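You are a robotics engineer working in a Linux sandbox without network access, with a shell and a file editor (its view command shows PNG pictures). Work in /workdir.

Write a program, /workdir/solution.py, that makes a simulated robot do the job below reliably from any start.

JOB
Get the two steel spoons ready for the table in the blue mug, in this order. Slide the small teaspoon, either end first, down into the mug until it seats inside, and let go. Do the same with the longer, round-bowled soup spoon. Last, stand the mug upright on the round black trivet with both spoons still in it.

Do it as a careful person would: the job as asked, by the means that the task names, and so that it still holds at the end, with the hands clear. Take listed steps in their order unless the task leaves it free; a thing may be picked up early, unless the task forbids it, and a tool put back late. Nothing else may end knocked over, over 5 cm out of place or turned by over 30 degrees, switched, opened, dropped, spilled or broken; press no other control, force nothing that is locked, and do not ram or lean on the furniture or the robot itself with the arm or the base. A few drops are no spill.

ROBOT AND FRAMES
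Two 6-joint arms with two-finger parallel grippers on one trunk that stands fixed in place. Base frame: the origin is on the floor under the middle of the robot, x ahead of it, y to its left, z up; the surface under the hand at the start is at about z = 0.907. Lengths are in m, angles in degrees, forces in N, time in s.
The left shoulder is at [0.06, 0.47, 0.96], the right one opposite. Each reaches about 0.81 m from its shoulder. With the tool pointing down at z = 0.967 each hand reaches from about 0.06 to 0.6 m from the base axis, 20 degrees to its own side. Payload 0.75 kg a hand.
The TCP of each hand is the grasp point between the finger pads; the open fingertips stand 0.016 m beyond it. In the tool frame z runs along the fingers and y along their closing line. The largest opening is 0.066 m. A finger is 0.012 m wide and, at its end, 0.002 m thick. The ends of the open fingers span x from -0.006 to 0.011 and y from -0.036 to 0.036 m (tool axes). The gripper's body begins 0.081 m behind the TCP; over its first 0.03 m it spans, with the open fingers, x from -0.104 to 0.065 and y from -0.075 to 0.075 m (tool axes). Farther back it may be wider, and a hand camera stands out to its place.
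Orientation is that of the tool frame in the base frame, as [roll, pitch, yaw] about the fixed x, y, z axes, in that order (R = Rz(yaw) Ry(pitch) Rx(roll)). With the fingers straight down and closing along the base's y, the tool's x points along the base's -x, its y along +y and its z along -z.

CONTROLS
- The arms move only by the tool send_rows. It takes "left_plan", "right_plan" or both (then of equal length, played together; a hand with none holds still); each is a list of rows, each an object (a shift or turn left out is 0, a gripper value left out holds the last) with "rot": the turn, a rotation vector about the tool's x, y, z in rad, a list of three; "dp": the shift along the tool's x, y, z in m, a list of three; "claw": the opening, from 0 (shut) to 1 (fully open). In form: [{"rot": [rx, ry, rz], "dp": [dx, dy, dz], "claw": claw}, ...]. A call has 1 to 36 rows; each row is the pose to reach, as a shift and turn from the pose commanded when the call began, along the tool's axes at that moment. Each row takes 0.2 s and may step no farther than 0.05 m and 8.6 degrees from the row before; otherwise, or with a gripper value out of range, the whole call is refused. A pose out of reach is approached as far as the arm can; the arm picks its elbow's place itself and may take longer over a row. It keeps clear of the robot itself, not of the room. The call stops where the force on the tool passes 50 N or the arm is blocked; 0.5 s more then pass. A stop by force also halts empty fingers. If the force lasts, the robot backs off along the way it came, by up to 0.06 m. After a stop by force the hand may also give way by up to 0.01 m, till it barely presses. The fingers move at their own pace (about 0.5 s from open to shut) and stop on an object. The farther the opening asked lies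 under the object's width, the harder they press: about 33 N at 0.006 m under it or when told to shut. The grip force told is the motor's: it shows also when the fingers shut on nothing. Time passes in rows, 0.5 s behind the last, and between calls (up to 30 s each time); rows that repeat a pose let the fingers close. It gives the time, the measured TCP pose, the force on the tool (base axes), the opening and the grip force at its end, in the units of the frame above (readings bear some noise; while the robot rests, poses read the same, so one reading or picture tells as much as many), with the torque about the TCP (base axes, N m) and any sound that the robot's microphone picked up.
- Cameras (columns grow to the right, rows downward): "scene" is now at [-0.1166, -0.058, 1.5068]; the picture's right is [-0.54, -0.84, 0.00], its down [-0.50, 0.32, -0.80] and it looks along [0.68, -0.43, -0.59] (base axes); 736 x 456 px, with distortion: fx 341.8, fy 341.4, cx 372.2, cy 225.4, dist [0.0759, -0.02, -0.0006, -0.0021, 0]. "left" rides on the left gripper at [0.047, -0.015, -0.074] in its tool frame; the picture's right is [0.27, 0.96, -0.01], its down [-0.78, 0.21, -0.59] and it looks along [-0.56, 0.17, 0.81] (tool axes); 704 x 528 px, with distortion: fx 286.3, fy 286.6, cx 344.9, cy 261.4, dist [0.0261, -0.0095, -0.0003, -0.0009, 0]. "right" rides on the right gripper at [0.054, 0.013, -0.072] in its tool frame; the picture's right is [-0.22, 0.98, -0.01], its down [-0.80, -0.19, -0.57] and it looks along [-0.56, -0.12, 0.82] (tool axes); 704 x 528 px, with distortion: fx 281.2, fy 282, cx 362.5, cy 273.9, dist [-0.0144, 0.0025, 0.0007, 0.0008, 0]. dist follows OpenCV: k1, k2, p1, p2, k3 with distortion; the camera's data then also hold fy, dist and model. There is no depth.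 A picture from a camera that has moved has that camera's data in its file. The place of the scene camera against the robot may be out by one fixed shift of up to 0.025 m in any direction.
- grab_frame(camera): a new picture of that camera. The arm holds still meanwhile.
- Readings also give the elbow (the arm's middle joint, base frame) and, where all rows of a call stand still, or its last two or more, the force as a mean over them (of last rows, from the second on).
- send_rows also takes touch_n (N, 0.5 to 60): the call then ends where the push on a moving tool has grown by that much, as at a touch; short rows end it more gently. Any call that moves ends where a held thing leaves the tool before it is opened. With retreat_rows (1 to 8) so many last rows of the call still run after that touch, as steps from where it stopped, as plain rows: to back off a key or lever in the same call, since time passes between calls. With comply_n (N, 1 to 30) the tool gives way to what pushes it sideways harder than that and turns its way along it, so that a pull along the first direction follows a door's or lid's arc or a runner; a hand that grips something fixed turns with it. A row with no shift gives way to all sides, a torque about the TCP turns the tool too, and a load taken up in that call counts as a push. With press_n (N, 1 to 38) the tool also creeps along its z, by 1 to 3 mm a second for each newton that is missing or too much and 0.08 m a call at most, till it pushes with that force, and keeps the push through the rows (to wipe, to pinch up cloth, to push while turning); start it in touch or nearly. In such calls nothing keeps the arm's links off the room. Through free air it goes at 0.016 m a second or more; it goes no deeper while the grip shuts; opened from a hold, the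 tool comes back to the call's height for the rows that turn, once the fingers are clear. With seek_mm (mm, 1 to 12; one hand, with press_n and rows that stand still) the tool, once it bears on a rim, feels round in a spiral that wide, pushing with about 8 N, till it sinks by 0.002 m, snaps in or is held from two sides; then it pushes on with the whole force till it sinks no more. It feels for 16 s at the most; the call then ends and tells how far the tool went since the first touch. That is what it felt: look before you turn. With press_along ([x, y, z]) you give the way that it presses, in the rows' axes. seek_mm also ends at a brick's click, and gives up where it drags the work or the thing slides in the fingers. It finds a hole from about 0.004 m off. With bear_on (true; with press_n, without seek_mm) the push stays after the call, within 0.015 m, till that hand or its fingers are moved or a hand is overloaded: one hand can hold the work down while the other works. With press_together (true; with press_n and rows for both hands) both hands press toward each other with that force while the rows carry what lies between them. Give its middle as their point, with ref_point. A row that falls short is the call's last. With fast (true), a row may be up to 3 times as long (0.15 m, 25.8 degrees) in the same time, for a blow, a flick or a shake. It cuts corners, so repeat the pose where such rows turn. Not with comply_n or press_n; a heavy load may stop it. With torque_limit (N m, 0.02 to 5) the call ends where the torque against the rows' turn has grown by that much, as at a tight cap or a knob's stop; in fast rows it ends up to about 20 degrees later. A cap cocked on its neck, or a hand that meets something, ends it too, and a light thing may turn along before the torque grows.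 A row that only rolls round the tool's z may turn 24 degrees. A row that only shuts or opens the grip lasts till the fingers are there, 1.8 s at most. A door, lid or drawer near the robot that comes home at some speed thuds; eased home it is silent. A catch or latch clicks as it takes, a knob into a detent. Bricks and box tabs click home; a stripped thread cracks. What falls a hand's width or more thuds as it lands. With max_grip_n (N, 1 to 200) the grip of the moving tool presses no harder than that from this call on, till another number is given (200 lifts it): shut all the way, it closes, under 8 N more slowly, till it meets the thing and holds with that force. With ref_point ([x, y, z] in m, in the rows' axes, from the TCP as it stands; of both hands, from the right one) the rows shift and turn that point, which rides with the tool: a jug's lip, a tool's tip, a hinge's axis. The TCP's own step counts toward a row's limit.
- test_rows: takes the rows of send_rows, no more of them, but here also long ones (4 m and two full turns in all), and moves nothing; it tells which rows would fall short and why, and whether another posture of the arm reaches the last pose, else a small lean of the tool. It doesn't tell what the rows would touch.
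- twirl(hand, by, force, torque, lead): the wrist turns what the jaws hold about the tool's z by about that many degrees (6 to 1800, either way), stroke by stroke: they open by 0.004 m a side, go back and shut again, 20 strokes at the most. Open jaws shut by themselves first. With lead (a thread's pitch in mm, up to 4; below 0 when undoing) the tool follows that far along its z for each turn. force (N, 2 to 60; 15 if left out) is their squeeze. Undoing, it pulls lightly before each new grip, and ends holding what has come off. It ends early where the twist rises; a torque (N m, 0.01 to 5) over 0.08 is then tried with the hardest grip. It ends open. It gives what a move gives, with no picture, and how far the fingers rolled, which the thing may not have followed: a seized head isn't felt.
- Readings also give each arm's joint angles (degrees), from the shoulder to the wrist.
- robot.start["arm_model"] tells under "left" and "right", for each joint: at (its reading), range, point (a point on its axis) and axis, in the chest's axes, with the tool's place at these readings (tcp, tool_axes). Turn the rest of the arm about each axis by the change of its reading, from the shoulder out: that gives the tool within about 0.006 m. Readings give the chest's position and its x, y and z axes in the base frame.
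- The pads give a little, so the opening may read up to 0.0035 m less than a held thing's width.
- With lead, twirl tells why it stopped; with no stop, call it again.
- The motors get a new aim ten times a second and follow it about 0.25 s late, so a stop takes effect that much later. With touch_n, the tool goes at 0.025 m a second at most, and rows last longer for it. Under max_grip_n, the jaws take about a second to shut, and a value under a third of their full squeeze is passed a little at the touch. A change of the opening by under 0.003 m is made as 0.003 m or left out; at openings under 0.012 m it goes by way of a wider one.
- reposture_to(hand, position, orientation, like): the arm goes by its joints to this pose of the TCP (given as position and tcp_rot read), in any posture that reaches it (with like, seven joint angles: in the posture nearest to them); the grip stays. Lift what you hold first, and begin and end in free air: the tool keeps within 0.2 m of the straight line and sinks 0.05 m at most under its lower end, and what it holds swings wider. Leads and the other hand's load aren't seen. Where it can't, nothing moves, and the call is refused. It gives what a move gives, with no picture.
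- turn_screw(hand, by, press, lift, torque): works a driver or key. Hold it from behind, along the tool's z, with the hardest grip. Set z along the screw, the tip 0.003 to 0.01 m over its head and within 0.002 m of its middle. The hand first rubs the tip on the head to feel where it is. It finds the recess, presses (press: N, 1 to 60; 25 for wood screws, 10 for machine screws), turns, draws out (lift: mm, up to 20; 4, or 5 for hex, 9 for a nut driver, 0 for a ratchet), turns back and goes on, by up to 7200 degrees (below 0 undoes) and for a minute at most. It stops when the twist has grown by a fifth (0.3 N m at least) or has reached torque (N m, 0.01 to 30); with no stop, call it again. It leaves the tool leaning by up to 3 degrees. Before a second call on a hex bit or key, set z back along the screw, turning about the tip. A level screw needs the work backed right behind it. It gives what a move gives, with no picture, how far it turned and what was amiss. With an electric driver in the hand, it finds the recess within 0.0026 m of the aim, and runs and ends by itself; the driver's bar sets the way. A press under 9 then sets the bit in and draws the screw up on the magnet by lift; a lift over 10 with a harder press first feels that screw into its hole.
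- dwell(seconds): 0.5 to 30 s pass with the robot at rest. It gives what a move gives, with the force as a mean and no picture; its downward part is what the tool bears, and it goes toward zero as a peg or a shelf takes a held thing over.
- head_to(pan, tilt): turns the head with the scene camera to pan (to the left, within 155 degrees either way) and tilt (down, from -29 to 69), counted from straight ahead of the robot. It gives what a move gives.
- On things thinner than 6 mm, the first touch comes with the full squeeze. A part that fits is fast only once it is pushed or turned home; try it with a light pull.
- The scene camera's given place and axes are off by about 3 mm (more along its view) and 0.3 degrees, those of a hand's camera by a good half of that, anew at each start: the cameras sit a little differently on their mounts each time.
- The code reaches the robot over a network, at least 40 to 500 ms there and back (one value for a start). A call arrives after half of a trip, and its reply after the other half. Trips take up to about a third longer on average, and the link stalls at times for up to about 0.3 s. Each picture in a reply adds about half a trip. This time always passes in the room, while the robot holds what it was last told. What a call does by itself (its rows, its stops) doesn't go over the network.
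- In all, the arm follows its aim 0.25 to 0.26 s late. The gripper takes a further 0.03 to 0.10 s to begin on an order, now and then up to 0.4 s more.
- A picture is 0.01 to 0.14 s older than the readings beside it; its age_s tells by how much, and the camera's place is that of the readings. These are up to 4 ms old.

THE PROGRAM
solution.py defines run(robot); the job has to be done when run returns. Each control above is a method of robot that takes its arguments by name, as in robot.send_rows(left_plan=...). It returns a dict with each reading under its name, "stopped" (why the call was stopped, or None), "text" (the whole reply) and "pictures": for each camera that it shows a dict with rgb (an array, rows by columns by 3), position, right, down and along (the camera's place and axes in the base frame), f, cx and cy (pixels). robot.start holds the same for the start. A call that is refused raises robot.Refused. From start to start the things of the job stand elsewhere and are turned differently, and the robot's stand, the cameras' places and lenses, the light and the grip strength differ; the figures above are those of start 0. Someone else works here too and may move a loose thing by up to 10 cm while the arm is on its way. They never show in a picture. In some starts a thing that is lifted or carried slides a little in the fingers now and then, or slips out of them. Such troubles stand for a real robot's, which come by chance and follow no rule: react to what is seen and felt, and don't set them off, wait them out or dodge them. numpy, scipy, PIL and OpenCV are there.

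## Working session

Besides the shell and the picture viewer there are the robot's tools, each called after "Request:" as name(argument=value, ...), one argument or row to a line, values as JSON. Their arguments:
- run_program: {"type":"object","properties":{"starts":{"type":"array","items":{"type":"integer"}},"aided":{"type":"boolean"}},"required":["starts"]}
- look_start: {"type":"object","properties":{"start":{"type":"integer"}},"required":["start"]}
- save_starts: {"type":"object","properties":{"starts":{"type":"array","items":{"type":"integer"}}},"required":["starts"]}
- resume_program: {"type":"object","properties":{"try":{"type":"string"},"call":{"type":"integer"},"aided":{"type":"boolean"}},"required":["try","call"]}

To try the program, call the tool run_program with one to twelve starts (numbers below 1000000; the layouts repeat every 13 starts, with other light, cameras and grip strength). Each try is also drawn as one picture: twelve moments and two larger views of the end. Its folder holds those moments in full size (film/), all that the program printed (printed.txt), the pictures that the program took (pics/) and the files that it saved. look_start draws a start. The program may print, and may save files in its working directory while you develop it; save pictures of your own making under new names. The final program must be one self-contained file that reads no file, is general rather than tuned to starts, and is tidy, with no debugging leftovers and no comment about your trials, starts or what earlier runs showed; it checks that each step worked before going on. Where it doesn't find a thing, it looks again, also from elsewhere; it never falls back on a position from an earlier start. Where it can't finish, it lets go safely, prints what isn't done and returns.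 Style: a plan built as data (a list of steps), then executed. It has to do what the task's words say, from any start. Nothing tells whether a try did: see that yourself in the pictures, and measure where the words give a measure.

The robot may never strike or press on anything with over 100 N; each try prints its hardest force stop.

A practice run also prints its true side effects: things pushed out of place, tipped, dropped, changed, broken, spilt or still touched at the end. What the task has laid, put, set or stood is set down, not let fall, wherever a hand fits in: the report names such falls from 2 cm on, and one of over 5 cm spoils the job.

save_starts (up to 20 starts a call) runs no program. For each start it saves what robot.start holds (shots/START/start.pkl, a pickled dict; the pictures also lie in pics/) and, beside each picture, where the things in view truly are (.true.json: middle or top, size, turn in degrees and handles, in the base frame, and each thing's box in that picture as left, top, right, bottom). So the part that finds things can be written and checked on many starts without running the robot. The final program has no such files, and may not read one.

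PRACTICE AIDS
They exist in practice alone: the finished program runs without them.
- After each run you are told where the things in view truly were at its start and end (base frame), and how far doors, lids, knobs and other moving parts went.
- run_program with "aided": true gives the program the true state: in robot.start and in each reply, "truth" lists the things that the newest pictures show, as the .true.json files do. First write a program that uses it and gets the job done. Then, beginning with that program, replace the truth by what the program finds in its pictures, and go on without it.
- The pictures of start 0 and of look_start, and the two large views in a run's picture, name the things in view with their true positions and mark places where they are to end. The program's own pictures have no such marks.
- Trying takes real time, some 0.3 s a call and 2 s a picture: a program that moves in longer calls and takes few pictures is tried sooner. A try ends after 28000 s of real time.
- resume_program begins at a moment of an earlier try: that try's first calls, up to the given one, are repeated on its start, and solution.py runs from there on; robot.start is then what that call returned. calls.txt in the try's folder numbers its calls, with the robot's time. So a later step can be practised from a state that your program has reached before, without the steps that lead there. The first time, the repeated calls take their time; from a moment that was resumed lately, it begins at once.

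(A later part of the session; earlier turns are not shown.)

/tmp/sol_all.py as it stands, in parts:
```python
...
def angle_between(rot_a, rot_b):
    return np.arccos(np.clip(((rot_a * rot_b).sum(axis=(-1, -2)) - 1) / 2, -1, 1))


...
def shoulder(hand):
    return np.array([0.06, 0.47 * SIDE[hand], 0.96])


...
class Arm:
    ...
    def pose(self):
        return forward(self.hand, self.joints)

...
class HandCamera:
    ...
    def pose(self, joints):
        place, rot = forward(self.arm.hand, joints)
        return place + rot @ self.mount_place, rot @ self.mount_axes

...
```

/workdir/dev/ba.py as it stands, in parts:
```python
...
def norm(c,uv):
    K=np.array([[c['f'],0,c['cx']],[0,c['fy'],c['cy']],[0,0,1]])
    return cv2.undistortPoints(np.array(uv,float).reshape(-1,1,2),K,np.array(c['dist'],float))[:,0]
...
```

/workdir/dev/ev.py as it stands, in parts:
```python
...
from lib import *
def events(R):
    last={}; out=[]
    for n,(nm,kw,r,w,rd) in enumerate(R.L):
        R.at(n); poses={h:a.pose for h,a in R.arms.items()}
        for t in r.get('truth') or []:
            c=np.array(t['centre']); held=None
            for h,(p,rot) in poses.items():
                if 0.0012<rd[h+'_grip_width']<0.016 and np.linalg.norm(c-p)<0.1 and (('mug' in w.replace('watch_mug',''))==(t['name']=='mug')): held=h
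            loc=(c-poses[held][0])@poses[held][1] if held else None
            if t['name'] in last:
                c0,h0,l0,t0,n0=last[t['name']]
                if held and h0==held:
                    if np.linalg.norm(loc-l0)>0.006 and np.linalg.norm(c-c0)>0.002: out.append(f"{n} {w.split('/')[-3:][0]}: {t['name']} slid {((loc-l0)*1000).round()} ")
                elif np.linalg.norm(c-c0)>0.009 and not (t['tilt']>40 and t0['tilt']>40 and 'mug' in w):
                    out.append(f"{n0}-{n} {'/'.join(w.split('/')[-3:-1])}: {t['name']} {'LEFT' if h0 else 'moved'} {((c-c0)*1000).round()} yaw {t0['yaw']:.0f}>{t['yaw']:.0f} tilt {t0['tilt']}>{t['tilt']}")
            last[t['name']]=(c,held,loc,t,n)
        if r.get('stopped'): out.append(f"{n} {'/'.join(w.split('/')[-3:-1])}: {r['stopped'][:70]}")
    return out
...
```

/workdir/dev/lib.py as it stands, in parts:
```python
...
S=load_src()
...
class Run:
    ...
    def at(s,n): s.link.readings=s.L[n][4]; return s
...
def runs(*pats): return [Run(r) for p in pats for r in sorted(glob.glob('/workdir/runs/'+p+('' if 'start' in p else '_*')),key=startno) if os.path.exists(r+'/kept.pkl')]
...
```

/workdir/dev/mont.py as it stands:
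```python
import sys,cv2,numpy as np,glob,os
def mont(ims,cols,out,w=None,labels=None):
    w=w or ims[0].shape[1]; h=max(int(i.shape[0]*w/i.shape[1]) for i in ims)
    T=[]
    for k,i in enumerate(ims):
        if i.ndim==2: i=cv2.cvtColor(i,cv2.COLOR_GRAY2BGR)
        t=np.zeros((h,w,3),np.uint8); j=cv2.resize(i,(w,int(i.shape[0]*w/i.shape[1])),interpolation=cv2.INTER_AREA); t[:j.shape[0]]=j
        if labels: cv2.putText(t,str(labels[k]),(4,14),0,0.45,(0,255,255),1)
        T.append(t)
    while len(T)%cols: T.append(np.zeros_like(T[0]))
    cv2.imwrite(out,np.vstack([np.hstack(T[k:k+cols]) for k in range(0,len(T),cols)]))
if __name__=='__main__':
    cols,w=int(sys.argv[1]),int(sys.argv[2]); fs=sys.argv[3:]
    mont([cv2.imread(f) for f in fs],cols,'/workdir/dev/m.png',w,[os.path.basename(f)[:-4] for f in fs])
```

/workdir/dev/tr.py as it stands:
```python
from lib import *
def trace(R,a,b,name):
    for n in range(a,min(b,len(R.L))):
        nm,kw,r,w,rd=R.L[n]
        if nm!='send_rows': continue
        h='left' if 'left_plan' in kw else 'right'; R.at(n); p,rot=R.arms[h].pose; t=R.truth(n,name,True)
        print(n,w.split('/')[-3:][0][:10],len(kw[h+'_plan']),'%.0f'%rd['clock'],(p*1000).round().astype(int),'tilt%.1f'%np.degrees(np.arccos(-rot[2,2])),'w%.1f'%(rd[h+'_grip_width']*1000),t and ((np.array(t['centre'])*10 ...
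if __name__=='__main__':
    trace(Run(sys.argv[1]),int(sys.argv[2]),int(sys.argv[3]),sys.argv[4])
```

```bash
cd /workdir/dev; python3 - <<'E'
import re
s=open('ev.py').read()
s=s.replace("(('mug' in w.replace('watch_mug',''))==(t['name']=='mug'))","(('move_mug' in w or 'set_mug_down' in w)==(t['name']=='mug')) and t['name']!='trivet' and not (t['name']!='mug' and t['tilt']>40 and t['name']!=spoonname(R,n))")
s=s.replace("def events(R):","""def spoonname(R,n):
    nm=None
    for l in open(R.dir+'/notes.txt'):
        a=l.split(' ',2)
        if a[0].isdigit() and int(a[0])<=n and a[1]=='STEP': nm='teaspoon' if 'teaspoon' in a[2] else 'soup spoon' if 'soup' in a[2] else None
    return nm
def events(R):""")
open('ev.py','w').write(s)
E
python3 ev.py 018_start2 018_start9 018_start6 018_start5 | cut -c1-150; for s in 2 9 6 5; do echo == $s; grep -E 'STEP|TROUBLE|grip|down|handle|trivet moved' ../runs/018_start$s/notes.txt | cut -c1-150; done
```

```text
018_start2
    85 settle: mug slid [-4.  2.  6.] 
    135-136 settle/slide: teaspoon moved [-20.  52.   0.] yaw -26>-27 tilt 0>13
    223 settle/slide: stopped in row 4 (right hand): the held thing left the tool; the comma
    312 settle: mug slid [ 1. -5.  8.] 
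018_start9
    71-72 settle/slide: mug moved [48. 28.  0.] yaw 161>161 tilt 0>0
    93 settle/slide: stopped in row 4 (left hand): the held thing left the tool; the comman
    187 carry_spoon: teaspoon slid [-8.  6.  0.] 
    188 carry_spoon: teaspoon slid [ -3. -10.   0.] 
    248 carry_spoon: soup spoon slid [13. -2.  2.] 
    249 carry_spoon: soup spoon slid [-9. -6. -2.] 
    253 carry_spoon: soup spoon slid [ 6. -0. -1.] 
    302-303 move_mug/take_mug: mug moved [-9. -2.  1.] yaw 147>156 tilt 0>2
    306 settle: mug slid [ 7. -3. 27.] 
    326 settle: mug slid [-0. -4.  5.] 
    327 settle: mug slid [-2. -9. 10.] 
    328-329 settle/slide: mug LEFT [-19.  40.  -7.] yaw 151>158 tilt 18>0
    329 settle/slide: stopped in row 4 (right hand): the held thing left the tool; the comma
018_start6
    94 settle/slide: stopped in row 4 (left hand): the held thing left the tool; the comman
    138 carry_spoon: teaspoon slid [-8.  4.  5.] 
    191 carry_spoon: teaspoon slid [-4.  2. -5.] 
    251 carry_spoon: soup spoon slid [4. 4. 4.] 
    296-297 move_mug/take_mug: mug moved [-14.   2.   3.] yaw 89>103 tilt 0>4
    322-323 set_mug_down/let_go: mug LEFT [  3.   2. -13.] yaw 112>111 tilt 4>0
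018_start5
    89-90 bring_spoon_near/pick_up: teaspoon moved [ 8. -6.  1.] yaw 83>111 tilt 18>38
    109-110 lay_down/let_go: teaspoon LEFT [12. -3. -5.] yaw 72>70 tilt 47>2
    185-186 settle/slide: soup spoon moved [ 15. -87.   0.] yaw 145>145 tilt 0>13
== 2
0 STEP find the mug, the trivet and both spoons
69 observe Mug(foot=([0.547, 0.077, 0.910]), radius=(0.041), height=(0.097), handle=(1.919)) [ 0.58   -0.145   0.928] ([Spoon(kind=soup, tip=([ 0.355 
69 STEP bring the mug within easy reach
69 mug grip 1.306 MugGrip(hand='left', azimuth=(-0.698), tilt=(0.523), side=(-1))
71 follow Mug(foot=([0.546, 0.079 , 0.910]), radius=(0.041), height=(0.097), handle=(1.919))
74 follow Mug(foot=([0.546, 0.079, 0.911 ]), radius=(0.041), height=(0.097), handle=(1.919))
116 down [-0.001 -0.008 -0.004]
119 TROUBLE something holds the hand back
133 observe Mug(foot=([0.444, 0.008, 0.910]), radius=(0.041), height=(0.097), handle=(1.832)) [ 0.58   -0.145   0.928] ([Spoon(kind=teaspoon, tip=([0.
133 STEP seat the teaspoon in the mug
133 grip 1.734 SpoonGrip(hand='left', back=(0.097), tilt=(0.349), roll=(0.0), skew=(0.0))
202 observe Mug(foot=([0.441 , 0.008, 0.910]), radius=(0.041), height=(0.097), handle=(1.570)) [ 0.58   -0.145   0.928] ([Spoon(kind=soup, tip=([ 0.34
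202 handle 0.601 -16.000
202 STEP seat the soup spoon in the mug
202 grip 0.038 SpoonGrip(hand='right', back=(0.112), tilt=(0.174), roll=(0.0), skew=(0.0))
223 TROUBLE stopped in row 4 (right hand): the held thing left the tool; the commanded pose is now the measured one
233 observe Mug(foot=([0.441 , 0.008, 0.910]), radius=(0.041), height=(0.097), handle=(1.570)) [ 0.58   -0.145   0.928] ([Spoon(kind=soup, tip=([ 0.35
233 STEP seat the soup spoon in the mug
233 grip 0.050 SpoonGrip(hand='right', back=(0.111), tilt=(0.174), roll=(0.0), skew=(0.0))
300 observe Mug(foot=([0.439, 0.005, 0.910]), radius=(0.041), height=(0.097), handle=(1.570)) [ 0.58   -0.145   0.928] ([])
300 handle 0.504 31.999
300 STEP stand the mug on the trivet
300 mug grip 0.752 MugGrip(hand='right', azimuth=(-0.139), tilt=(0.523), side=(-1))
302 follow Mug(foot=([0.444, 0.009, 0.910]), radius=(0.040), height=(0.097), handle=(1.570))
305 follow Mug(foot=([0.445 , 0.009, 0.910]), radius=(0.040), height=(0.097), handle=(1.570))
334 down [ 0.005 -0.002  0.005 ]
348 observe Mug(foot=([ 0.587, -0.148,  0.928]), radius=(0.040), height=(0.097), handle=(1.570)) [ 0.58   -0.145   0.928] ([Spoon(kind=teaspoon, tip=(
== 9
0 STEP find the mug, the trivet and both spoons
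69 observe Mug(foot=([0.564, 0.074, 0.900]), radius=(0.041), height=(0.092), handle=(2.967)) [ 0.561 -0.158  0.918] ([Spoon(kind=teaspoon, tip=([0.451
69 STEP bring the mug within easy reach
69 mug grip 2.442 MugGrip(hand='left', azimuth=(-0.418), tilt=(0.523), side=(1))
71 follow Mug(foot=([0.567, 0.073, 0.900]), radius=(0.041), height=(0.092), handle=(2.967))
74 follow Mug(foot=([0.613, 0.101, 0.900]), radius=(0.041), height=(0.092), handle=(2.967))
74 TROUBLE the mug is no longer where it was
80 observe Mug(foot=([0.612, 0.102, 0.900]), radius=(0.041), height=(0.092), handle=(2.617)) [ 0.561 -0.158  0.918] ([Spoon(kind=teaspoon, tip=([0.449
80 STEP bring the mug within easy reach
80 mug grip 2.837 MugGrip(hand='left', azimuth=(-0.558), tilt=(0.663), side=(-1))
82 follow Mug(foot=([0.613, 0.101, 0.900]), radius=(0.041), height=(0.092), handle=(2.617))
85 follow Mug(foot=([0.614, 0.101, 0.900]), radius=(0.041), height=(0.092), handle=(2.617))
93 TROUBLE stopped in row 4 (left hand): the held thing left the tool; the commanded pose is now the measured one
102 observe Mug(foot=([0.611, 0.099 , 0.900]), radius=(0.041), height=(0.092), handle=(2.617)) [ 0.561 -0.158  0.918] ([Spoon(kind=teaspoon, tip=([0.4
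102 STEP bring the mug within easy reach
102 mug grip 2.827 MugGrip(hand='left', azimuth=(-0.698), tilt=(0.663), side=(-1))
104 follow Mug(foot=([0.612, 0.097, 0.900]), radius=(0.041), height=(0.092), handle=(2.617))
107 follow Mug(foot=([0.612, 0.098, 0.900]), radius=(0.041), height=(0.092), handle=(2.617))
145 down [ 0.000 -0.      0.001]
158 observe Mug(foot=([ 0.413, -0.040,  0.900]), radius=(0.041), height=(0.092), handle=(2.617)) [ 0.561 -0.158  0.918] ([Spoon(kind=teaspoon, tip=([0
158 STEP seat the teaspoon in the mug
158 grip 1.112 SpoonGrip(hand='right', back=(0.097), tilt=(0.523), roll=(0.0), skew=(0.087))
226 observe Mug(foot=([ 0.413, -0.041,  0.900]), radius=(0.041), height=(0.092), handle=(2.617)) [ 0.561 -0.158  0.918] ([Spoon(kind=soup, tip=([ 0.26
226 handle 0.537 27.999
226 STEP seat the soup spoon in the mug
226 grip 1.329 SpoonGrip(hand='right', back=(0.134), tilt=(0.523), roll=(0.0), skew=(-0.087))
288 observe Mug(foot=([ 0.414, -0.036,  0.900]), radius=(0.041), height=(0.092), handle=(2.705)) [ 0.561 -0.158  0.918] ([])
288 handle 0.501 80.000
288 STEP stand the mug on the trivet
288 mug grip 0.287 MugGrip(hand='right', azimuth=(0.418), tilt=(0.349), side=(-1))
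290 follow Mug(foot=([ 0.421, -0.037,  0.900]), radius=(0.041), height=(0.092), handle=(2.705))
294 follow Mug(foot=([ 0.413, -0.036,  0.900]), radius=(0.041), height=(0.092), handle=(2.705))
322 TROUBLE something is in the way under the hand
335 observe Mug(foot=([ 0.433, -0.009,  0.900]), radius=(0.041), height=(0.092), handle=(2.792)) [ 0.561 -0.158  0.918] ([])
335 STEP stand the mug on the trivet
335 mug grip 0.287 MugGrip(hand='right', azimuth=(0.0), tilt=(0.349), side=(-1))
337 follow Mug(foot=([ 0.440, -0.010,  0.900]), radius=(0.041), height=(0.092), handle=(2.792))
340 follow Mug(foot=([ 0.439, -0.010,  0.900]), radius=(0.041), height=(0.092), handle=(2.792))
369 down [-0.000 -0.002 -0.002]
383 observe Mug(foot=([ 0.554, -0.159 ,  0.918]), radius=(0.041), height=(0.092), handle=(2.879)) [ 0.561 -0.158  0.918] ([])
== 6
0 STEP find the mug, the trivet and both spoons
69 observe Mug(foot=([0.387, 0.096, 0.904]), radius=(0.038), height=(0.090), handle=(1.483)) [ 0.641 -0.081  0.922] ([Spoon(kind=soup, tip=([ 0.499, -
69 STEP lay the teaspoon ready to hand
94 TROUBLE stopped in row 4 (left hand): the held thing left the tool; the commanded pose is now the measured one
102 observe Mug(foot=([0.387, 0.096, 0.904]), radius=(0.038), height=(0.090), handle=(1.483)) [ 0.641 -0.081  0.922] ([Spoon(kind=soup, tip=([ 0.495, 
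102 STEP lay the teaspoon ready to hand
165 observe Mug(foot=([0.387, 0.096, 0.904]), radius=(0.038), height=(0.090), handle=(1.483)) [ 0.641 -0.081  0.922] ([Spoon(kind=teaspoon, tip=([0.43
165 STEP seat the teaspoon in the mug
165 grip 0.151 SpoonGrip(hand='left', back=(0.090), tilt=(0.349), roll=(0.0), skew=(0.0))
225 observe Mug(foot=([0.387, 0.097, 0.904]), radius=(0.038), height=(0.090), handle=(1.483)) [ 0.641 -0.081  0.922] ([Spoon(kind=soup, tip=([ 0.495, 
225 handle 0.663 20.000
225 STEP seat the soup spoon in the mug
225 grip 0.089 SpoonGrip(hand='right', back=(0.117), tilt=(0.0), roll=(0.0), skew=(0.0))
283 observe Mug(foot=([0.387, 0.097, 0.904]), radius=(0.038), height=(0.090), handle=(1.483)) [ 0.641 -0.081  0.922] ([])
283 handle 0.730 36.0
283 STEP stand the mug on the trivet
283 mug grip 3.117 MugGrip(hand='right', azimuth=(0.139), tilt=(0.785), side=(-1))
285 follow Mug(foot=([0.374, 0.100, 0.904]), radius=(0.038), height=(0.090), handle=(1.483))
287 follow Mug(foot=([0.368, 0.101, 0.904]), radius=(0.038), height=(0.090), handle=(1.483))
322 down [-0.000 -0.001  0.01  ]
335 observe Mug(foot=([ 0.644, -0.082,  0.922]), radius=(0.038), height=(0.090), handle=(1.832)) [ 0.641 -0.081  0.922] ([])
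== 5
0 STEP find the mug, the trivet and both spoons
69 observe Mug(foot=([ 0.494, -0.066,  0.908]), radius=(0.041), height=(0.094), handle=(3.141)) [ 0.636 -0.232  0.926] ([Spoon(kind=teaspoon, tip=([0.
69 STEP lay the teaspoon ready to hand
120 observe Mug(foot=([ 0.494, -0.066,  0.908]), radius=(0.041), height=(0.094), handle=(3.141)) [ 0.636 -0.232  0.926] ([Spoon(kind=teaspoon, tip=([0
120 STEP seat the teaspoon in the mug
120 grip 2.418 SpoonGrip(hand='left', back=(0.098), tilt=(0.174), roll=(0.0), skew=(0.0))
183 observe Mug(foot=([ 0.486, -0.065,  0.908]), radius=(0.041), height=(0.094), handle=(3.054)) [ 0.636 -0.232  0.926] ([Spoon(kind=soup, tip=([ 0.32
183 handle 0.639 -27.999
183 STEP seat the soup spoon in the mug
183 grip 0.075 SpoonGrip(hand='right', back=(0.123), tilt=(0.349), roll=(0.0), skew=(0.0))
187 TROUBLE the soup spoon is no longer where it was
193 observe Mug(foot=([ 0.486, -0.065 ,  0.908]), radius=(0.041), height=(0.094), handle=(3.141)) [ 0.636 -0.232  0.926] ([])
193 STEP find the mug, the trivet and both spoons
262 observe Mug(foot=([ 0.486, -0.064,  0.908]), radius=(0.041), height=(0.094), handle=(3.141)) [ 0.636 -0.232  0.926] ([Spoon(kind=soup, tip=([ 0.32
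262 STEP seat the soup spoon in the mug
262 grip 1.578 SpoonGrip(hand='right', back=(0.112), tilt=(0.174), roll=(0.0), skew=(0.0))
321 observe Mug(foot=([ 0.486, -0.064,  0.908]), radius=(0.041), height=(0.094), handle=(3.054)) [ 0.636 -0.232  0.926] ([])
321 handle 0.458 11.999
321 STEP stand the mug on the trivet
321 mug grip 0.758 MugGrip(hand='right', azimuth=(-0.279), tilt=(0.523), side=(-1))
323 follow Mug(foot=([ 0.489, -0.064,  0.908]), radius=(0.041), height=(0.094), handle=(3.054))
326 follow Mug(foot=([ 0.489, -0.064,  0.908]), radius=(0.041), height=(0.093), handle=(3.054))
358 down [-0.001 -0.001  0.007]
372 observe Mug(foot=([ 0.631, -0.235 ,  0.926]), radius=(0.041), height=(0.093), handle=(2.879)) [ 0.636 -0.232  0.926] ([])
```

```bash
cd /workdir/dev; python3 tr.py 018_start2 110 126 mug | cut -c1-140; echo; python3 tr.py 018_start9 295 332 mug | cut -c1-140; echo; python3 tr.py 018_start6 284 328 mug | cut -c1-140
```

```text
110 sink 1 204 [ 412  -15 1000] tilt35.9 w6.8 ([439, 31, 962], 905, 106.0, 8)  
111 sink 1 205 [412 -16 999] tilt36.4 w7.2 ([439, 30, 962], 906, 107.0, 8)  
112 sink 1 206 [413 -16 999] tilt36.7 w7.2 ([439, 30, 963], 907, 107.0, 8)  
113 sink 1 208 [413 -17 998] tilt37.3 w7.2 ([439, 30, 963], 907, 107.0, 7)  
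114 sink 1 209 [414 -17 998] tilt37.6 w7.2 ([440, 29, 963], 908, 107.0, 7)  
115 sink 1 210 [414 -18 998] tilt38.0 w7.6 ([440, 29, 963], 908, 108.0, 7)  
116 sink 1 211 [414 -17 998] tilt38.0 w7.6 ([440, 29, 963], 908, 108.0, 7)  
117 set_mug_do 3 213 [415 -10 986] tilt35.6 w28.4 ([437, 35, 962], 900, 107.0, 12)  
118 creep 1 214 [414  -7 973] tilt33.6 w28.4 ([433, 39, 962], 894, 106.0, 19)  
119 creep 3 215 [411  -4 970] tilt32.4 w28.4 ([432, 41, 962], 892, 106.0, 21)  
120 creep 2 216 [412  -4 978] tilt32.4 w28.4 ([434, 39, 962], 894, 106.0, 18)  
121 creep 2 218 [412  -5 992] tilt32.4 w28.4 ([441, 34, 961], 904, 107.0, 8)  
122 creep 2 219 [ 412   -4 1003] tilt32.3 w28.4 ([442, 30, 960], 911, 101.0, 0)  
123 creep 2 221 [ 410   -6 1014] tilt32.3 w28.4 ([442, 30, 960], 911, 101.0, 0)  
124 creep 2 222 [ 411   -3 1025] tilt32.4 w28.4 ([442, 30, 960], 911, 101.0, 0)  
125 creep 2 224 [ 411   -4 1041] tilt32.6 w28.4 ([442, 30, 960], 911, 101.0, 0)  

295 move_mug 3 457 [ 433  -73 1023] tilt20.0 w28.1 ([398, -26, 948], 902, 147.0, 0)  
296 settle 1 458 [ 427  -74 1008] tilt18.9 w28.1 ([398, -26, 948], 902, 147.0, 0)  
297 settle 1 459 [ 425  -73 1011] tilt19.5 w28.1 ([398, -26, 948], 902, 147.0, 0)  
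298 settle 1 460 [ 424  -73 1018] tilt20.2 w28.1 ([398, -26, 948], 902, 147.0, 0)  
299 creep 2 461 [ 423  -72 1006] tilt20.3 w28.1 ([398, -26, 948], 902, 147.0, 0)  
300 creep 2 462 [427 -73 997] tilt21.0 w28.1 ([398, -26, 948], 902, 147.0, 0)  
301 settle 1 463 [426 -73 996] tilt20.8 w28.1 ([398, -26, 948], 902, 147.0, 0)  
302 settle 1 464 [428 -72 987] tilt19.7 w28.1 ([398, -26, 948], 902, 147.0, 0)  
303 move_mug 3 466 [428 -73 986] tilt19.4 w4.8 ([389, -28, 949], 902, 156.0, 2)  
304 settle 5 467 [ 429  -72 1008] tilt19.2 w4.8 ([391, -27, 971], 924, 157.0, 2)  
305 settle 2 468 [ 430  -71 1011] tilt19.2 w4.8 ([391, -27, 974], 927, 156.0, 2)  
306 settle 5 470 [ 452  -86 1038] tilt20.1 w3.9 ([417, -42, 974], 922, 151.0, 5)  
307 settle 4 472 [ 473 -105 1039] tilt20.3 w3.9 ([438, -62, 973], 921, 151.0, 6)  
308 settle 4 473 [ 491 -125 1040] tilt20.5 w3.9 ([457, -81, 974], 922, 151.0, 6)  
309 settle 4 475 [ 512 -141 1034] tilt20.3 w3.9 ([478, -98, 968], 916, 152.0, 6)  
310 settle 4 476 [ 536 -158 1033] tilt19.8 w3.9 ([501, -115, 968], 916, 152.0, 6)  
311 settle 4 478 [ 557 -175 1036] tilt19.7 w3.9 ([522, -133, 970], 918, 152.0, 6)  
312 settle 4 479 [ 576 -191 1035] tilt20.6 w3.6 ([540, -148, 967], 916, 152.0, 4)  
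314 sink 1 481 [ 577 -192 1035] tilt20.9 w3.6 ([542, -148, 966], 917, 152.0, 4)  
315 sink 1 482 [ 580 -193 1031] tilt21.1 w3.7 ([541, -148, 966], 920, 153.0, 0)  
316 sink 1 483 [ 580 -193 1030] tilt21.5 w3.6 ([541, -148, 966], 920, 153.0, 0)  
317 sink 1 484 [ 580 -193 1030] tilt22.0 w3.6 ([541, -148, 966], 920, 153.0, 0)  
318 sink 1 484 [ 579 -193 1031] tilt22.6 w3.6 ([541, -148, 966], 920, 153.0, 0)  
319 sink 1 486 [ 579 -193 1030] tilt22.9 w3.6 ([541, -148, 966], 920, 153.0, 0)  
320 sink 1 486 [ 579 -193 1030] tilt23.3 w3.6 ([541, -148, 966], 920, 153.0, 0)  
321 sink 1 487 [ 579 -193 1030] tilt23.8 w3.6 ([541, -148, 966], 920, 153.0, 0)  
322 sink 3 489 [ 578 -194 1031] tilt21.1 w3.6 ([539, -149, 966], 920, 152.0, 0)  
323 settle 4 490 [ 562 -177 1030] tilt19.9 w3.7 ([523, -132, 966], 920, 152.0, 0)  
324 settle 4 492 [ 540 -157 1030] tilt19.7 w3.6 ([502, -112, 966], 920, 152.0, 0)  
325 settle 4 493 [ 518 -134 1030] tilt19.5 w3.6 ([479, -90, 966], 919, 153.0, 0)  
326 settle 4 495 [ 499 -115 1032] tilt20.0 w3.6 ([464, -73, 963], 910, 152.0, 5)  
327 settle 4 496 [ 479  -95 1030] tilt19.8 w3.9 ([451, -59, 953], 890, 151.0, 16)  
328 settle 4 498 [ 460  -77 1034] tilt19.8 w4.1 ([434, -43, 955], 889, 151.0, 18)  
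329 settle 4 500 [ 443  -57 1030] tilt21.2 w0.0 ([415, -3, 948], 902, 158.0, 0) stopped in row 4 (right hand): the held thing left the tool;
330 recover 3 502 [ 443  -57 1030] tilt21.2 w28.1 ([415, -3, 948], 902, 158.0, 0)  
331 step_back 18 506 [ 258 -337 1266] tilt34.3 w28.1 ([415, -3, 948], 902, 158.0, 0)  

284 take_mug 27 368 [ 353   56 1076] tilt45.4 w65.7 ([382, 116, 948], 903, 89.0, 0)  
286 settle 5 370 [ 365   65 1025] tilt45.2 w65.7 ([382, 116, 948], 903, 89.0, 0)  
288 move_mug 3 371 [ 366   65 1024] tilt45.1 w27.7 ([382, 116, 948], 903, 89.0, 0)  
289 settle 1 372 [ 363   64 1013] tilt44.5 w27.7 ([382, 116, 948], 903, 89.0, 0)  
290 settle 1 373 [ 362   65 1012] tilt44.6 w27.7 ([382, 116, 948], 903, 89.0, 0)  
291 settle 1 373 [ 362   65 1013] tilt44.8 w27.7 ([382, 116, 948], 903, 89.0, 0)  
292 settle 1 374 [ 362   65 1019] tilt45.0 w27.7 ([382, 116, 948], 903, 89.0, 0)  
293 creep 2 375 [ 366   67 1015] tilt45.3 w27.7 ([382, 116, 948], 903, 89.0, 0)  
294 creep 3 376 [ 372   65 1001] tilt45.3 w27.7 ([382, 116, 948], 903, 89.0, 0)  
295 settle 1 377 [373  65 999] tilt45.7 w27.7 ([382, 116, 948], 903, 89.0, 0)  
296 settle 1 378 [374  65 988] tilt45.1 w27.7 ([382, 116, 948], 903, 89.0, 0)  
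297 move_mug 3 379 [373  66 988] tilt45.2 w6.9 ([368, 118, 951], 902, 103.0, 4)  
298 settle 4 381 [ 371   67 1011] tilt44.1 w6.7 ([367, 117, 970], 922, 103.0, 3)  
299 settle 5 382 [397  53 993] tilt43.8 w6.7 ([393, 103, 951], 902, 103.0, 3)  
300 settle 4 384 [ 399   50 1018] tilt45.0 w6.7 ([396, 101, 977], 930, 103.0, 4)  
301 settle 4 385 [ 422   32 1022] tilt44.9 w6.7 ([417, 83, 980], 932, 104.0, 4)  
302 settle 4 386 [ 448   14 1017] tilt45.1 w6.7 ([443, 65, 977], 929, 105.0, 4)  
303 settle 4 388 [ 473   -2 1016] tilt44.7 w6.7 ([466, 49, 974], 927, 106.0, 4)  
304 settle 4 389 [ 497  -18 1021] tilt44.5 w6.7 ([490, 32, 979], 932, 107.0, 3)  
305 settle 5 390 [ 524  -34 1038] tilt45.2 w6.7 ([516, 16, 997], 949, 108.0, 4)  
306 settle 4 392 [ 545  -53 1039] tilt44.9 w6.7 ([536, -2, 998], 950, 108.0, 4)  
307 settle 4 393 [ 571  -69 1060] tilt46.9 w6.7 ([562, -19, 1020], 972, 110.0, 6)  
308 settle 3 394 [ 573  -69 1040] tilt45.2 w6.7 ([563, -19, 999], 951, 109.0, 4)  
309 settle 4 396 [ 595  -86 1028] tilt44.5 w6.7 ([584, -36, 987], 939, 110.0, 4)  
310 settle 5 398 [ 625  -99 1038] tilt44.9 w6.7 ([612, -50, 997], 950, 111.0, 4)  
311 settle 4 399 [ 647 -119 1036] tilt45.1 w6.7 ([635, -69, 996], 948, 112.0, 4)  
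313 sink 1 400 [ 648 -118 1033] tilt45.2 w6.7 ([636, -68, 993], 945, 112.0, 4)  
314 sink 1 401 [ 648 -118 1020] tilt44.7 w6.7 ([635, -69, 979], 931, 112.0, 4)  
315 sink 1 402 [ 648 -118 1011] tilt44.2 w6.7 ([634, -69, 970], 922, 113.0, 3)  
316 sink 1 402 [ 649 -118 1007] tilt44.3 w6.7 ([635, -69, 966], 918, 112.0, 3)  
317 sink 1 403 [ 649 -117 1007] tilt44.8 w6.7 ([636, -68, 966], 919, 112.0, 4)  
318 sink 1 404 [ 649 -117 1007] tilt45.0 w6.7 ([637, -67, 967], 919, 112.0, 4)  
319 sink 1 405 [ 650 -117 1007] tilt45.6 w6.7 ([637, -67, 967], 919, 112.0, 4)  
320 sink 1 406 [ 649 -117 1007] tilt45.9 w6.7 ([637, -67, 967], 919, 112.0, 5)  
321 sink 1 406 [ 649 -118 1007] tilt46.3 w6.7 ([637, -67, 967], 919, 112.0, 5)  
322 sink 2 407 [ 647 -120 1018] tilt45.3 w6.7 ([635, -70, 978], 931, 112.0, 4)  
323 set_mug_do 3 409 [ 647 -119 1023] tilt45.6 w27.7 ([638, -68, 965], 920, 111.0, 0)  
324 creep 1 409 [ 646 -120 1023] tilt45.0 w27.7 ([638, -68, 965], 920, 111.0, 0)  
325 creep 2 410 [ 644 -120 1024] tilt44.6 w27.7 ([638, -68, 965], 920, 111.0, 0)  
326 creep 2 411 [ 641 -120 1037] tilt44.9 w27.7 ([638, -68, 965], 920, 111.0, 0)  
327 creep 2 412 [ 639 -122 1054] tilt46.0 w27.7 ([638, -68, 965], 920, 111.0, 0)  
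```

```bash
cd /workdir/dev; grep -l "press_n\|touch_n" *.py ../old/* 2>/dev/null; cat > sk2.py <<'E'
from lib import *
# per sink step: drop / rotation since start / force / true gap
for R in runs(*sys.argv[2:]):
    line=''
    for n,(nm,kw,r,w,rd) in enumerate(R.L):
        h='left' if 'left_plan' in kw else 'right'
        if ('sink' in w or (line and 'let_go' in w)) and sys.argv[1] in w.split('/sink')[0].split('/let_go')[0].split('/')[-1]:
            if not line:
                line=f"{R.name[1:3]}.{R.name[9:]} {n} r{np.linalg.norm((np.array(rd[h+'_position'])-S.shoulder(h))[:2]):.2f} F{R.L[n-1][4][h+'_contact_force'][2]:.0f}:"; r0=R.at(n-1).arms[h].pose[1]
            r1=R.at(n).arms[h].pose[1]
            line+=f" {'o' if 'let_go' in w else ''}{(R.L[n-1][4][h+'_position'][2]-rd[h+'_position'][2])*1000:.1f}/{np.degrees(S.angle_between(r0,r1)):.1f}/{rd[h+'_contact_force'][2]:.0f}"
        elif line: print(line); line=''
E
python3 sk2.py set_mug_down 018 017 016 015; python3 sk2.py put_in_mug 018
```

```text
exp1.py
exp3.py
exp4.py
18.0 210 r0.48 F-10: 0.4/0.2/4 3.5/0.4/4 3.2/0.5/4 4.7/0.6/4 4.1/0.6/4 4.4/0.6/4 3.7/0.8/4 4.1/0.8/5 3.3/0.7/7 0.5/1.0/14 0.2/1.4/16 -0.2/1.0/-4 o0.0/1.0/1
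18.2 89 r0.60 F2: 1.8/0.2/5 4.4/0.2/4 7.3/0.3/4 1.1/0.2/2 4.1/0.3/3 6.1/0.4/3 1.5/0.2/4 -0.1/0.4/5 -0.1/0.8/6 0.0/1.3/8 0.4/1.7/9 0.8/2.0/10 0.1/2.4/11 -0.2/2.8/13 1.0/3.3/14 0.4/3.8/14 0.4/4.3/16 0.4/4.7/16 0.6/5.0/18 0.6/5.4/20 0.2/5.9/21 0.3/6.3/23 0.4/6.8/25 0.5/7.2/26 0.5/7.7/27 0.3/8.0/31 0.4/8.4/35 -0.2/8.4/17 o12.4/5.9/14
18.2 325 r0.59 F3: 7.1/0.7/5 5.3/0.8/6 6.4/1.0/7 0.5/0.7/7 1.6/0.4/12 3.7/0.6/11 1.5/1.0/15 1.2/1.1/9 0.2/1.4/18 0.1/1.4/9 o2.3/0.4/5
18.5 348 r0.60 F-15: 0.5/0.3/4 5.3/0.5/5 7.3/0.7/4 7.1/0.8/4 4.0/0.6/11 0.0/0.4/13 0.0/0.5/14 0.1/0.9/14 0.1/1.1/16 0.0/1.5/18 -5.3/0.4/-12 o-1.5/0.4/-9
18.6 313 r0.69 F-11: 2.9/0.1/4 13.3/0.6/4 9.2/1.2/3 3.7/1.0/6 0.2/0.4/8 0.1/0.3/6 0.0/0.6/10 0.0/0.9/10 0.0/1.3/12 -11.3/0.4/-10 o-4.4/0.7/-4
18.8 374 r0.61 F-15: 0.9/0.5/4 5.9/0.4/4 5.9/0.2/4 4.2/0.2/4 4.7/0.2/4 2.6/0.7/13 0.3/1.2/14 0.1/1.4/16 0.3/1.8/16 0.5/2.2/16 0.6/2.6/18 1.5/3.0/18 0.1/3.3/20 0.3/3.7/20 0.1/4.3/22 0.2/4.6/24 0.2/5.0/26 -0.4/3.3/-0 o8.7/1.9/-2
18.9 129 r0.63 F-7: 0.7/0.5/4 3.2/0.4/4 4.4/0.4/4 3.8/0.5/4 3.6/0.6/5 3.7/0.5/4 3.9/0.6/4 4.5/0.6/4 1.4/0.7/6 0.9/0.8/13 0.3/1.3/14 0.2/1.7/16 0.0/2.1/17 0.0/2.5/18 -0.3/2.9/20 0.1/3.6/23 0.6/1.5/-0 o3.2/0.9/-0
18.9 314 r0.58 F-14: 0.6/0.3/8 4.3/0.6/17 0.1/1.0/18 0.1/1.4/20 0.0/2.0/21 0.1/2.3/22 0.0/2.7/23 0.1/3.2/24 -0.5/0.7/-12
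18.9 358 r0.56 F-5: 1.8/0.1/6 3.9/0.1/4 6.1/0.1/4 6.0/0.4/4 5.4/0.4/4 3.9/0.4/4 3.6/0.4/3 3.8/0.3/12 0.0/0.3/15 0.0/0.6/16 0.0/1.1/19 -0.2/0.3/-13 o0.0/0.3/5
18.10 239 r0.62 F-13: -0.2/0.4/6 7.8/0.2/6 5.4/0.2/6 4.4/0.3/7 6.4/0.4/7 5.2/0.4/10 1.6/0.3/12 0.3/0.7/14 0.6/1.2/16 0.3/1.6/16 0.2/2.0/18 0.2/2.5/17 0.2/2.8/20 0.2/3.3/21 0.3/3.6/22 0.0/4.1/23 0.2/4.3/23 0.1/4.7/27 0.1/5.1/30 0.1/4.0/4 o-0.3/4.2/7
18.0 113 r0.43 F6: 3.3/0.2/6 3.5/0.3/6 2.3/0.3/5 1.2/0.5/8 1.0/0.7/8 4.2/0.5/9 o1.9/0.4/5
18.0 168 r0.43 F12: 11.8/1.4/6 4.9/1.6/6 2.9/1.6/6 3.1/1.6/6 o0.3/1.4/7
18.2 175 r0.59 F6: 4.3/0.4/6 3.2/0.5/5 3.1/0.5/6 1.9/0.5/6 2.6/0.4/6 2.2/0.5/6 1.1/0.7/5 0.1/1.0/6 0.2/1.2/9 0.2/1.4/12 0.5/1.9/13 0.0/2.1/14 0.4/2.3/17 0.4/2.6/17 5.1/2.3/15 o-0.6/2.5/15
18.2 271 r0.63 F1: 1.3/0.2/1 1.5/0.4/2 1.4/0.5/1 1.5/0.7/2 1.7/0.9/2 0.2/1.1/4 0.0/1.3/2 0.1/1.3/4 1.0/1.5/5 1.4/1.6/5 2.2/1.7/5 0.4/1.9/5 0.3/2.2/7 0.1/2.4/8 0.4/2.7/8 0.3/3.1/10 0.2/3.3/10 o13.8/2.1/6
18.5 158 r0.69 F6: 3.3/0.1/6 2.8/0.1/5 3.2/0.1/5 2.7/0.1/6 3.3/0.1/6 3.5/0.2/5 3.1/0.2/4 3.5/0.3/6 0.0/0.4/6 0.1/0.3/8 0.2/0.6/8 0.0/0.8/9 0.3/1.1/10 3.8/1.0/0 o0.6/1.0/0
18.5 300 r0.58 F4: 2.3/0.1/5 2.1/0.1/5 2.4/0.1/6 2.5/0.2/5 0.1/0.6/7 0.0/0.8/8 0.2/1.3/9 0.0/1.5/11 0.1/1.8/12 2.3/1.0/2 o1.3/0.6/2
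18.6 206 r0.50 F5: 3.4/0.1/5 2.7/0.1/6 2.8/0.3/6 1.8/0.1/6 0.3/0.3/8 1.3/0.8/11 3.2/0.8/8 o5.2/0.4/8
18.6 265 r0.66 F5: 4.9/0.2/4 2.0/0.1/4 3.6/0.1/4 2.9/0.1/4 3.2/0.1/5 2.1/0.3/6 4.5/0.2/4 o-1.4/0.7/2
18.8 267 r0.58 F3: 2.8/0.3/2 1.8/0.2/3 0.7/0.3/3 1.7/0.4/4 2.0/0.5/4 2.7/0.6/3 1.4/0.8/4 2.3/0.8/4 o0.8/0.9/0
18.8 326 r0.61 F1: 2.4/0.1/1 0.5/0.3/1 2.9/0.3/2 1.1/0.5/2 1.0/0.6/-1 0.2/0.6/2 2.3/0.6/2 1.1/0.8/4 1.7/0.9/4 2.2/1.0/4 o0.7/1.5/1
18.9 202 r0.56 F3: 0.0/0.2/2 1.7/0.2/3 2.3/0.3/3 1.9/0.5/3 3.7/0.4/3 1.6/0.6/3 1.5/0.9/6 0.2/1.2/7 0.2/1.5/8 0.0/1.9/9 3.1/1.8/6 o0.8/1.6/-1
18.9 269 r0.56 F4: 3.2/0.2/3 3.3/0.2/3 1.9/0.3/3 2.4/0.5/3 3.5/0.4/3 0.9/0.4/3 1.9/0.5/3 o0.0/0.6/0
18.10 104 r0.54 F4: 0.9/0.3/5 3.9/0.4/5 2.9/0.4/5 0.4/0.2/6 2.5/0.4/5 3.4/0.4/6 2.0/0.5/6 2.9/0.6/6 2.8/0.5/6 0.5/0.8/8 0.5/1.1/8 o-0.1/1.2/-1
18.10 198 r0.61 F5: 2.9/0.1/5 2.9/0.1/5 2.9/0.1/5 3.2/0.1/5 3.3/0.1/5 o0.1/0.1/-0
```

```bash
cd /workdir/dev; python3 sk2.py pick_up 018 | sed -E 's#/[0-9.]+/#/#g' | cut -c1-170; python3 sk2.py lay_down 018 | sed -E 's#/[0-9.]+/#/#g' | cut -c1-200
```

```text
18.0 81 r0.53 F3: 0.8/3 3.2/4 0.3/3 2.9/4 1.9/4 4.2/3 0.8/5 2.0/4 1.5/6 0.9/6 0.5/10 0.0/14 -0.1/-2
18.0 138 r0.26 F8: 2.8/8 2.5/7 3.8/7 2.9/6 3.0/7 2.9/12 0.1/26 0.0/12
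18.2 141 r0.38 F-3: 0.2/2 1.1/2 1.5/4 0.0/5 1.9/6 1.8/7 2.2/7 2.8/8 0.2/17 0.0/9
18.2 209 r0.39 F7: 2.9/7 3.4/7 2.8/7 2.1/7 3.0/6 2.7/8 0.1/16 0.0/12
18.2 240 r0.39 F6: 3.4/7 3.3/8 2.8/6 2.8/7 2.5/8 2.3/10 0.2/19 0.0/13
18.5 76 r0.73 F-2: -0.4/4 2.6/4 5.4/5 3.7/5 -0.1/5 2.6/10 0.1/11 0.1/12 0.1/14 -0.3/0
18.5 129 r0.51 F3: 4.4/2 2.4/2 2.5/2 1.0/3 2.3/3 0.1/5 0.0/8 0.0/9 -0.3/-6
18.5 269 r0.38 F6: 3.5/6 2.9/6 3.9/5 1.9/6 3.9/6 2.5/7 0.4/15 0.0/11
18.6 80 r0.60 F-5: -0.2/3 4.6/3 1.6/3 3.5/3 1.1/2 2.4/5 -0.1/8 0.0/9 -0.1/10 -1.4/-6
18.6 117 r0.60 F-2: 1.4/6 0.5/7 5.4/6 3.1/6 0.7/6 3.4/5 1.8/10 0.1/13 0.1/17 -0.1/6
18.6 174 r0.38 F6: 2.2/7 2.9/7 3.4/7 3.3/6 3.3/8 0.0/16 0.1/13
18.6 234 r0.49 F5: 1.8/7 3.1/6 3.3/5 2.5/6 3.2/6 2.6/6 0.0/15 0.0/10
18.8 80 r0.60 F6: 6.3/4 3.0/6 4.0/5 3.3/4 0.9/5 1.3/9 -0.1/9 0.0/13 -0.1/13 -0.7/-6
18.8 112 r0.61 F6: 3.0/7 4.2/6 1.4/6 4.4/6 1.7/10 0.0/14 0.0/15 0.0/18 -0.5/-5
18.8 143 r0.61 F7: 5.6/6 0.8/7 6.0/6 2.8/5 2.7/6 0.6/13 0.0/12 0.0/11 -0.1/-5
18.8 175 r0.61 F4: 6.1/-5 0.7/1 1.7/7 4.4/6 0.6/8 0.2/15 -0.2/-0
18.8 230 r0.45 F-9: -0.6/-1 0.2/1 1.3/2 1.4/2 3.2/2 0.7/2 2.4/4 1.9/3 1.6/4 1.3/4 1.2/6 0.1/14 -0.1/16 0.0/3
18.8 294 r0.38 F6: 2.4/7 2.8/7 3.0/7 2.9/7 2.0/11 0.2/18 0.0/24 0.0/12
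18.9 170 r0.61 F0: 2.9/0 3.3/3 1.9/6 1.0/8 2.4/16 0.0/14 -0.1/17 0.0/18 -0.1/-2
18.9 234 r0.46 F4: 3.0/4 1.5/7 0.6/7 2.5/7 0.0/10 0.0/17 0.1/10
18.10 77 r0.57 F3: 2.8/4 2.9/2 3.8/2 2.1/3 4.3/2 -0.1/4 0.0/6 0.0/6 -0.9/-8
18.10 136 r0.43 F7: 2.9/8 3.8/6 2.8/8 2.4/7 2.7/6 3.1/10 0.1/18 0.0/13
18.10 169 r0.57 F5: 3.0/4 3.3/5 2.3/3 2.6/4 1.5/4 1.6/4 1.4/5 -0.1/5 0.0/5 0.0/10 -1.9/-8
18.12 78 r0.64 F0: 0.9/6 4.8/5 0.5/6 4.2/6 4.1/5 0.4/7 3.5/6 0.8/14 0.1/16 0.0/16 0.1/20 -0.3/2
18.12 136 r0.50 F-4: 0.8/2 3.3/1 1.8/2 1.9/2 1.6/1 3.8/3 0.0/5 0.0/6 -0.1/8 -2.1/-6
18.12 167 r0.48 F6: 3.1/7 3.5/6 2.6/7 3.0/6 2.8/5 2.8/6 2.8/8 0.2/14 0.1/18 0.0/8
18.12 221 r0.50 F-1: 1.0/2 1.7/2 4.6/3 2.3/2 2.8/2 2.0/2 0.3/6 -0.1/6 -0.1/8 -2.6/-5
18.12 252 r0.47 F6: 2.8/6 3.2/6 3.4/6 2.6/6 2.5/7 3.1/7 1.9/7 0.2/16 0.0/10
18.12 309 r0.50 F2: 3.6/2 2.9/1 1.9/3 1.9/1 2.7/2 2.7/3 0.0/6 -0.1/7 -0.1/9 -1.8/-6
18.12 340 r0.48 F6: 3.3/5 2.4/7 2.8/6 3.7/7 2.8/6 3.1/6 3.1/10 0.2/16 -0.2/18 -0.1/9
18.12 393 r0.48 F7: 2.9/6 2.4/7 3.5/6 2.7/6 2.7/7 3.2/6 2.6/6 1.0/10 0.1/16 0.2/20 -0.1/9
18.12 429 r0.50 F3: 3.1/2 3.3/2 1.2/2 2.7/2 4.2/1 2.8/2 0.7/4 0.0/7 0.0/7 -1.9/-6
18.12 461 r0.48 F6: 4.1/6 2.8/6 2.7/6 1.9/6 3.4/5 3.4/6 2.6/6 1.1/12 0.2/18 0.0/20 -0.1/11
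18.12 517 r0.50 F2: 1.3/3 3.0/3 2.4/3 3.1/2 3.8/1 1.2/2 1.9/2 0.4/4 0.0/8 0.0/10 -0.5/-7
18.12 550 r0.51 F3: 0.8/3 3.5/3 2.8/3 2.9/3 3.0/1 2.5/2 1.5/2 0.4/5 -0.1/7 0.0/9 -1.3/-6
18.12 583 r0.51 F2: 3.0/2 1.4/3 3.3/3 1.3/2 3.6/3 3.1/1 2.6/3 -0.1/7 0.0/9 0.0/10 -0.9/-6
18.12 613 r0.52 F2: 2.9/3 2.7/3 4.3/2 2.1/2 2.8/2 2.0/3 0.0/5 -0.1/6 0.1/8 -1.4/-8
18.5 96 r0.48 F5: 2.5/5 4.2/5 3.1/6 2.4/6 0.0/8 0.1/11 0.2/12 -0.2/14 0.2/17 -0.4/5
18.6 141 r0.40 F4: 2.3/5 3.3/6 3.1/6 3.3/6 1.9/6 1.8/7 1.2/11 0.0/16 0.0/20 0.1/12
18.8 193 r0.43 F1: 1.9/4 2.5/6 3.4/7 2.7/6 2.8/6 2.2/7 -0.1/10 0.0/14 0.1/20 0.0/6
18.12 101 r0.48 F5: 3.2/6 1.4/8 2.7/9 3.0/8 3.1/8 4.3/7 1.8/11 0.1/15 0.1/16 0.1/22 -0.3/4
18.12 188 r0.47 F7: 2.0/6 3.9/6 2.5/6 2.9/6 3.2/6 3.2/7 2.7/7 0.9/8 0.2/11 0.2/18 -0.1/10
18.12 272 r0.47 F6: 3.1/6 3.1/6 2.7/6 3.0/6 1.7/6 3.5/7 3.2/6 0.8/9 0.3/17 -0.1/11
18.12 361 r0.47 F4: 2.9/6 3.1/7 2.9/6 3.1/6 2.9/6 2.7/6 2.1/7 0.3/14 0.1/18 -0.1/9
18.12 482 r0.47 F6: 2.0/6 2.4/7 3.3/6 2.9/6 3.0/6 3.8/6 2.5/6 1.1/9 0.2/14 0.2/18 -0.1/7
```

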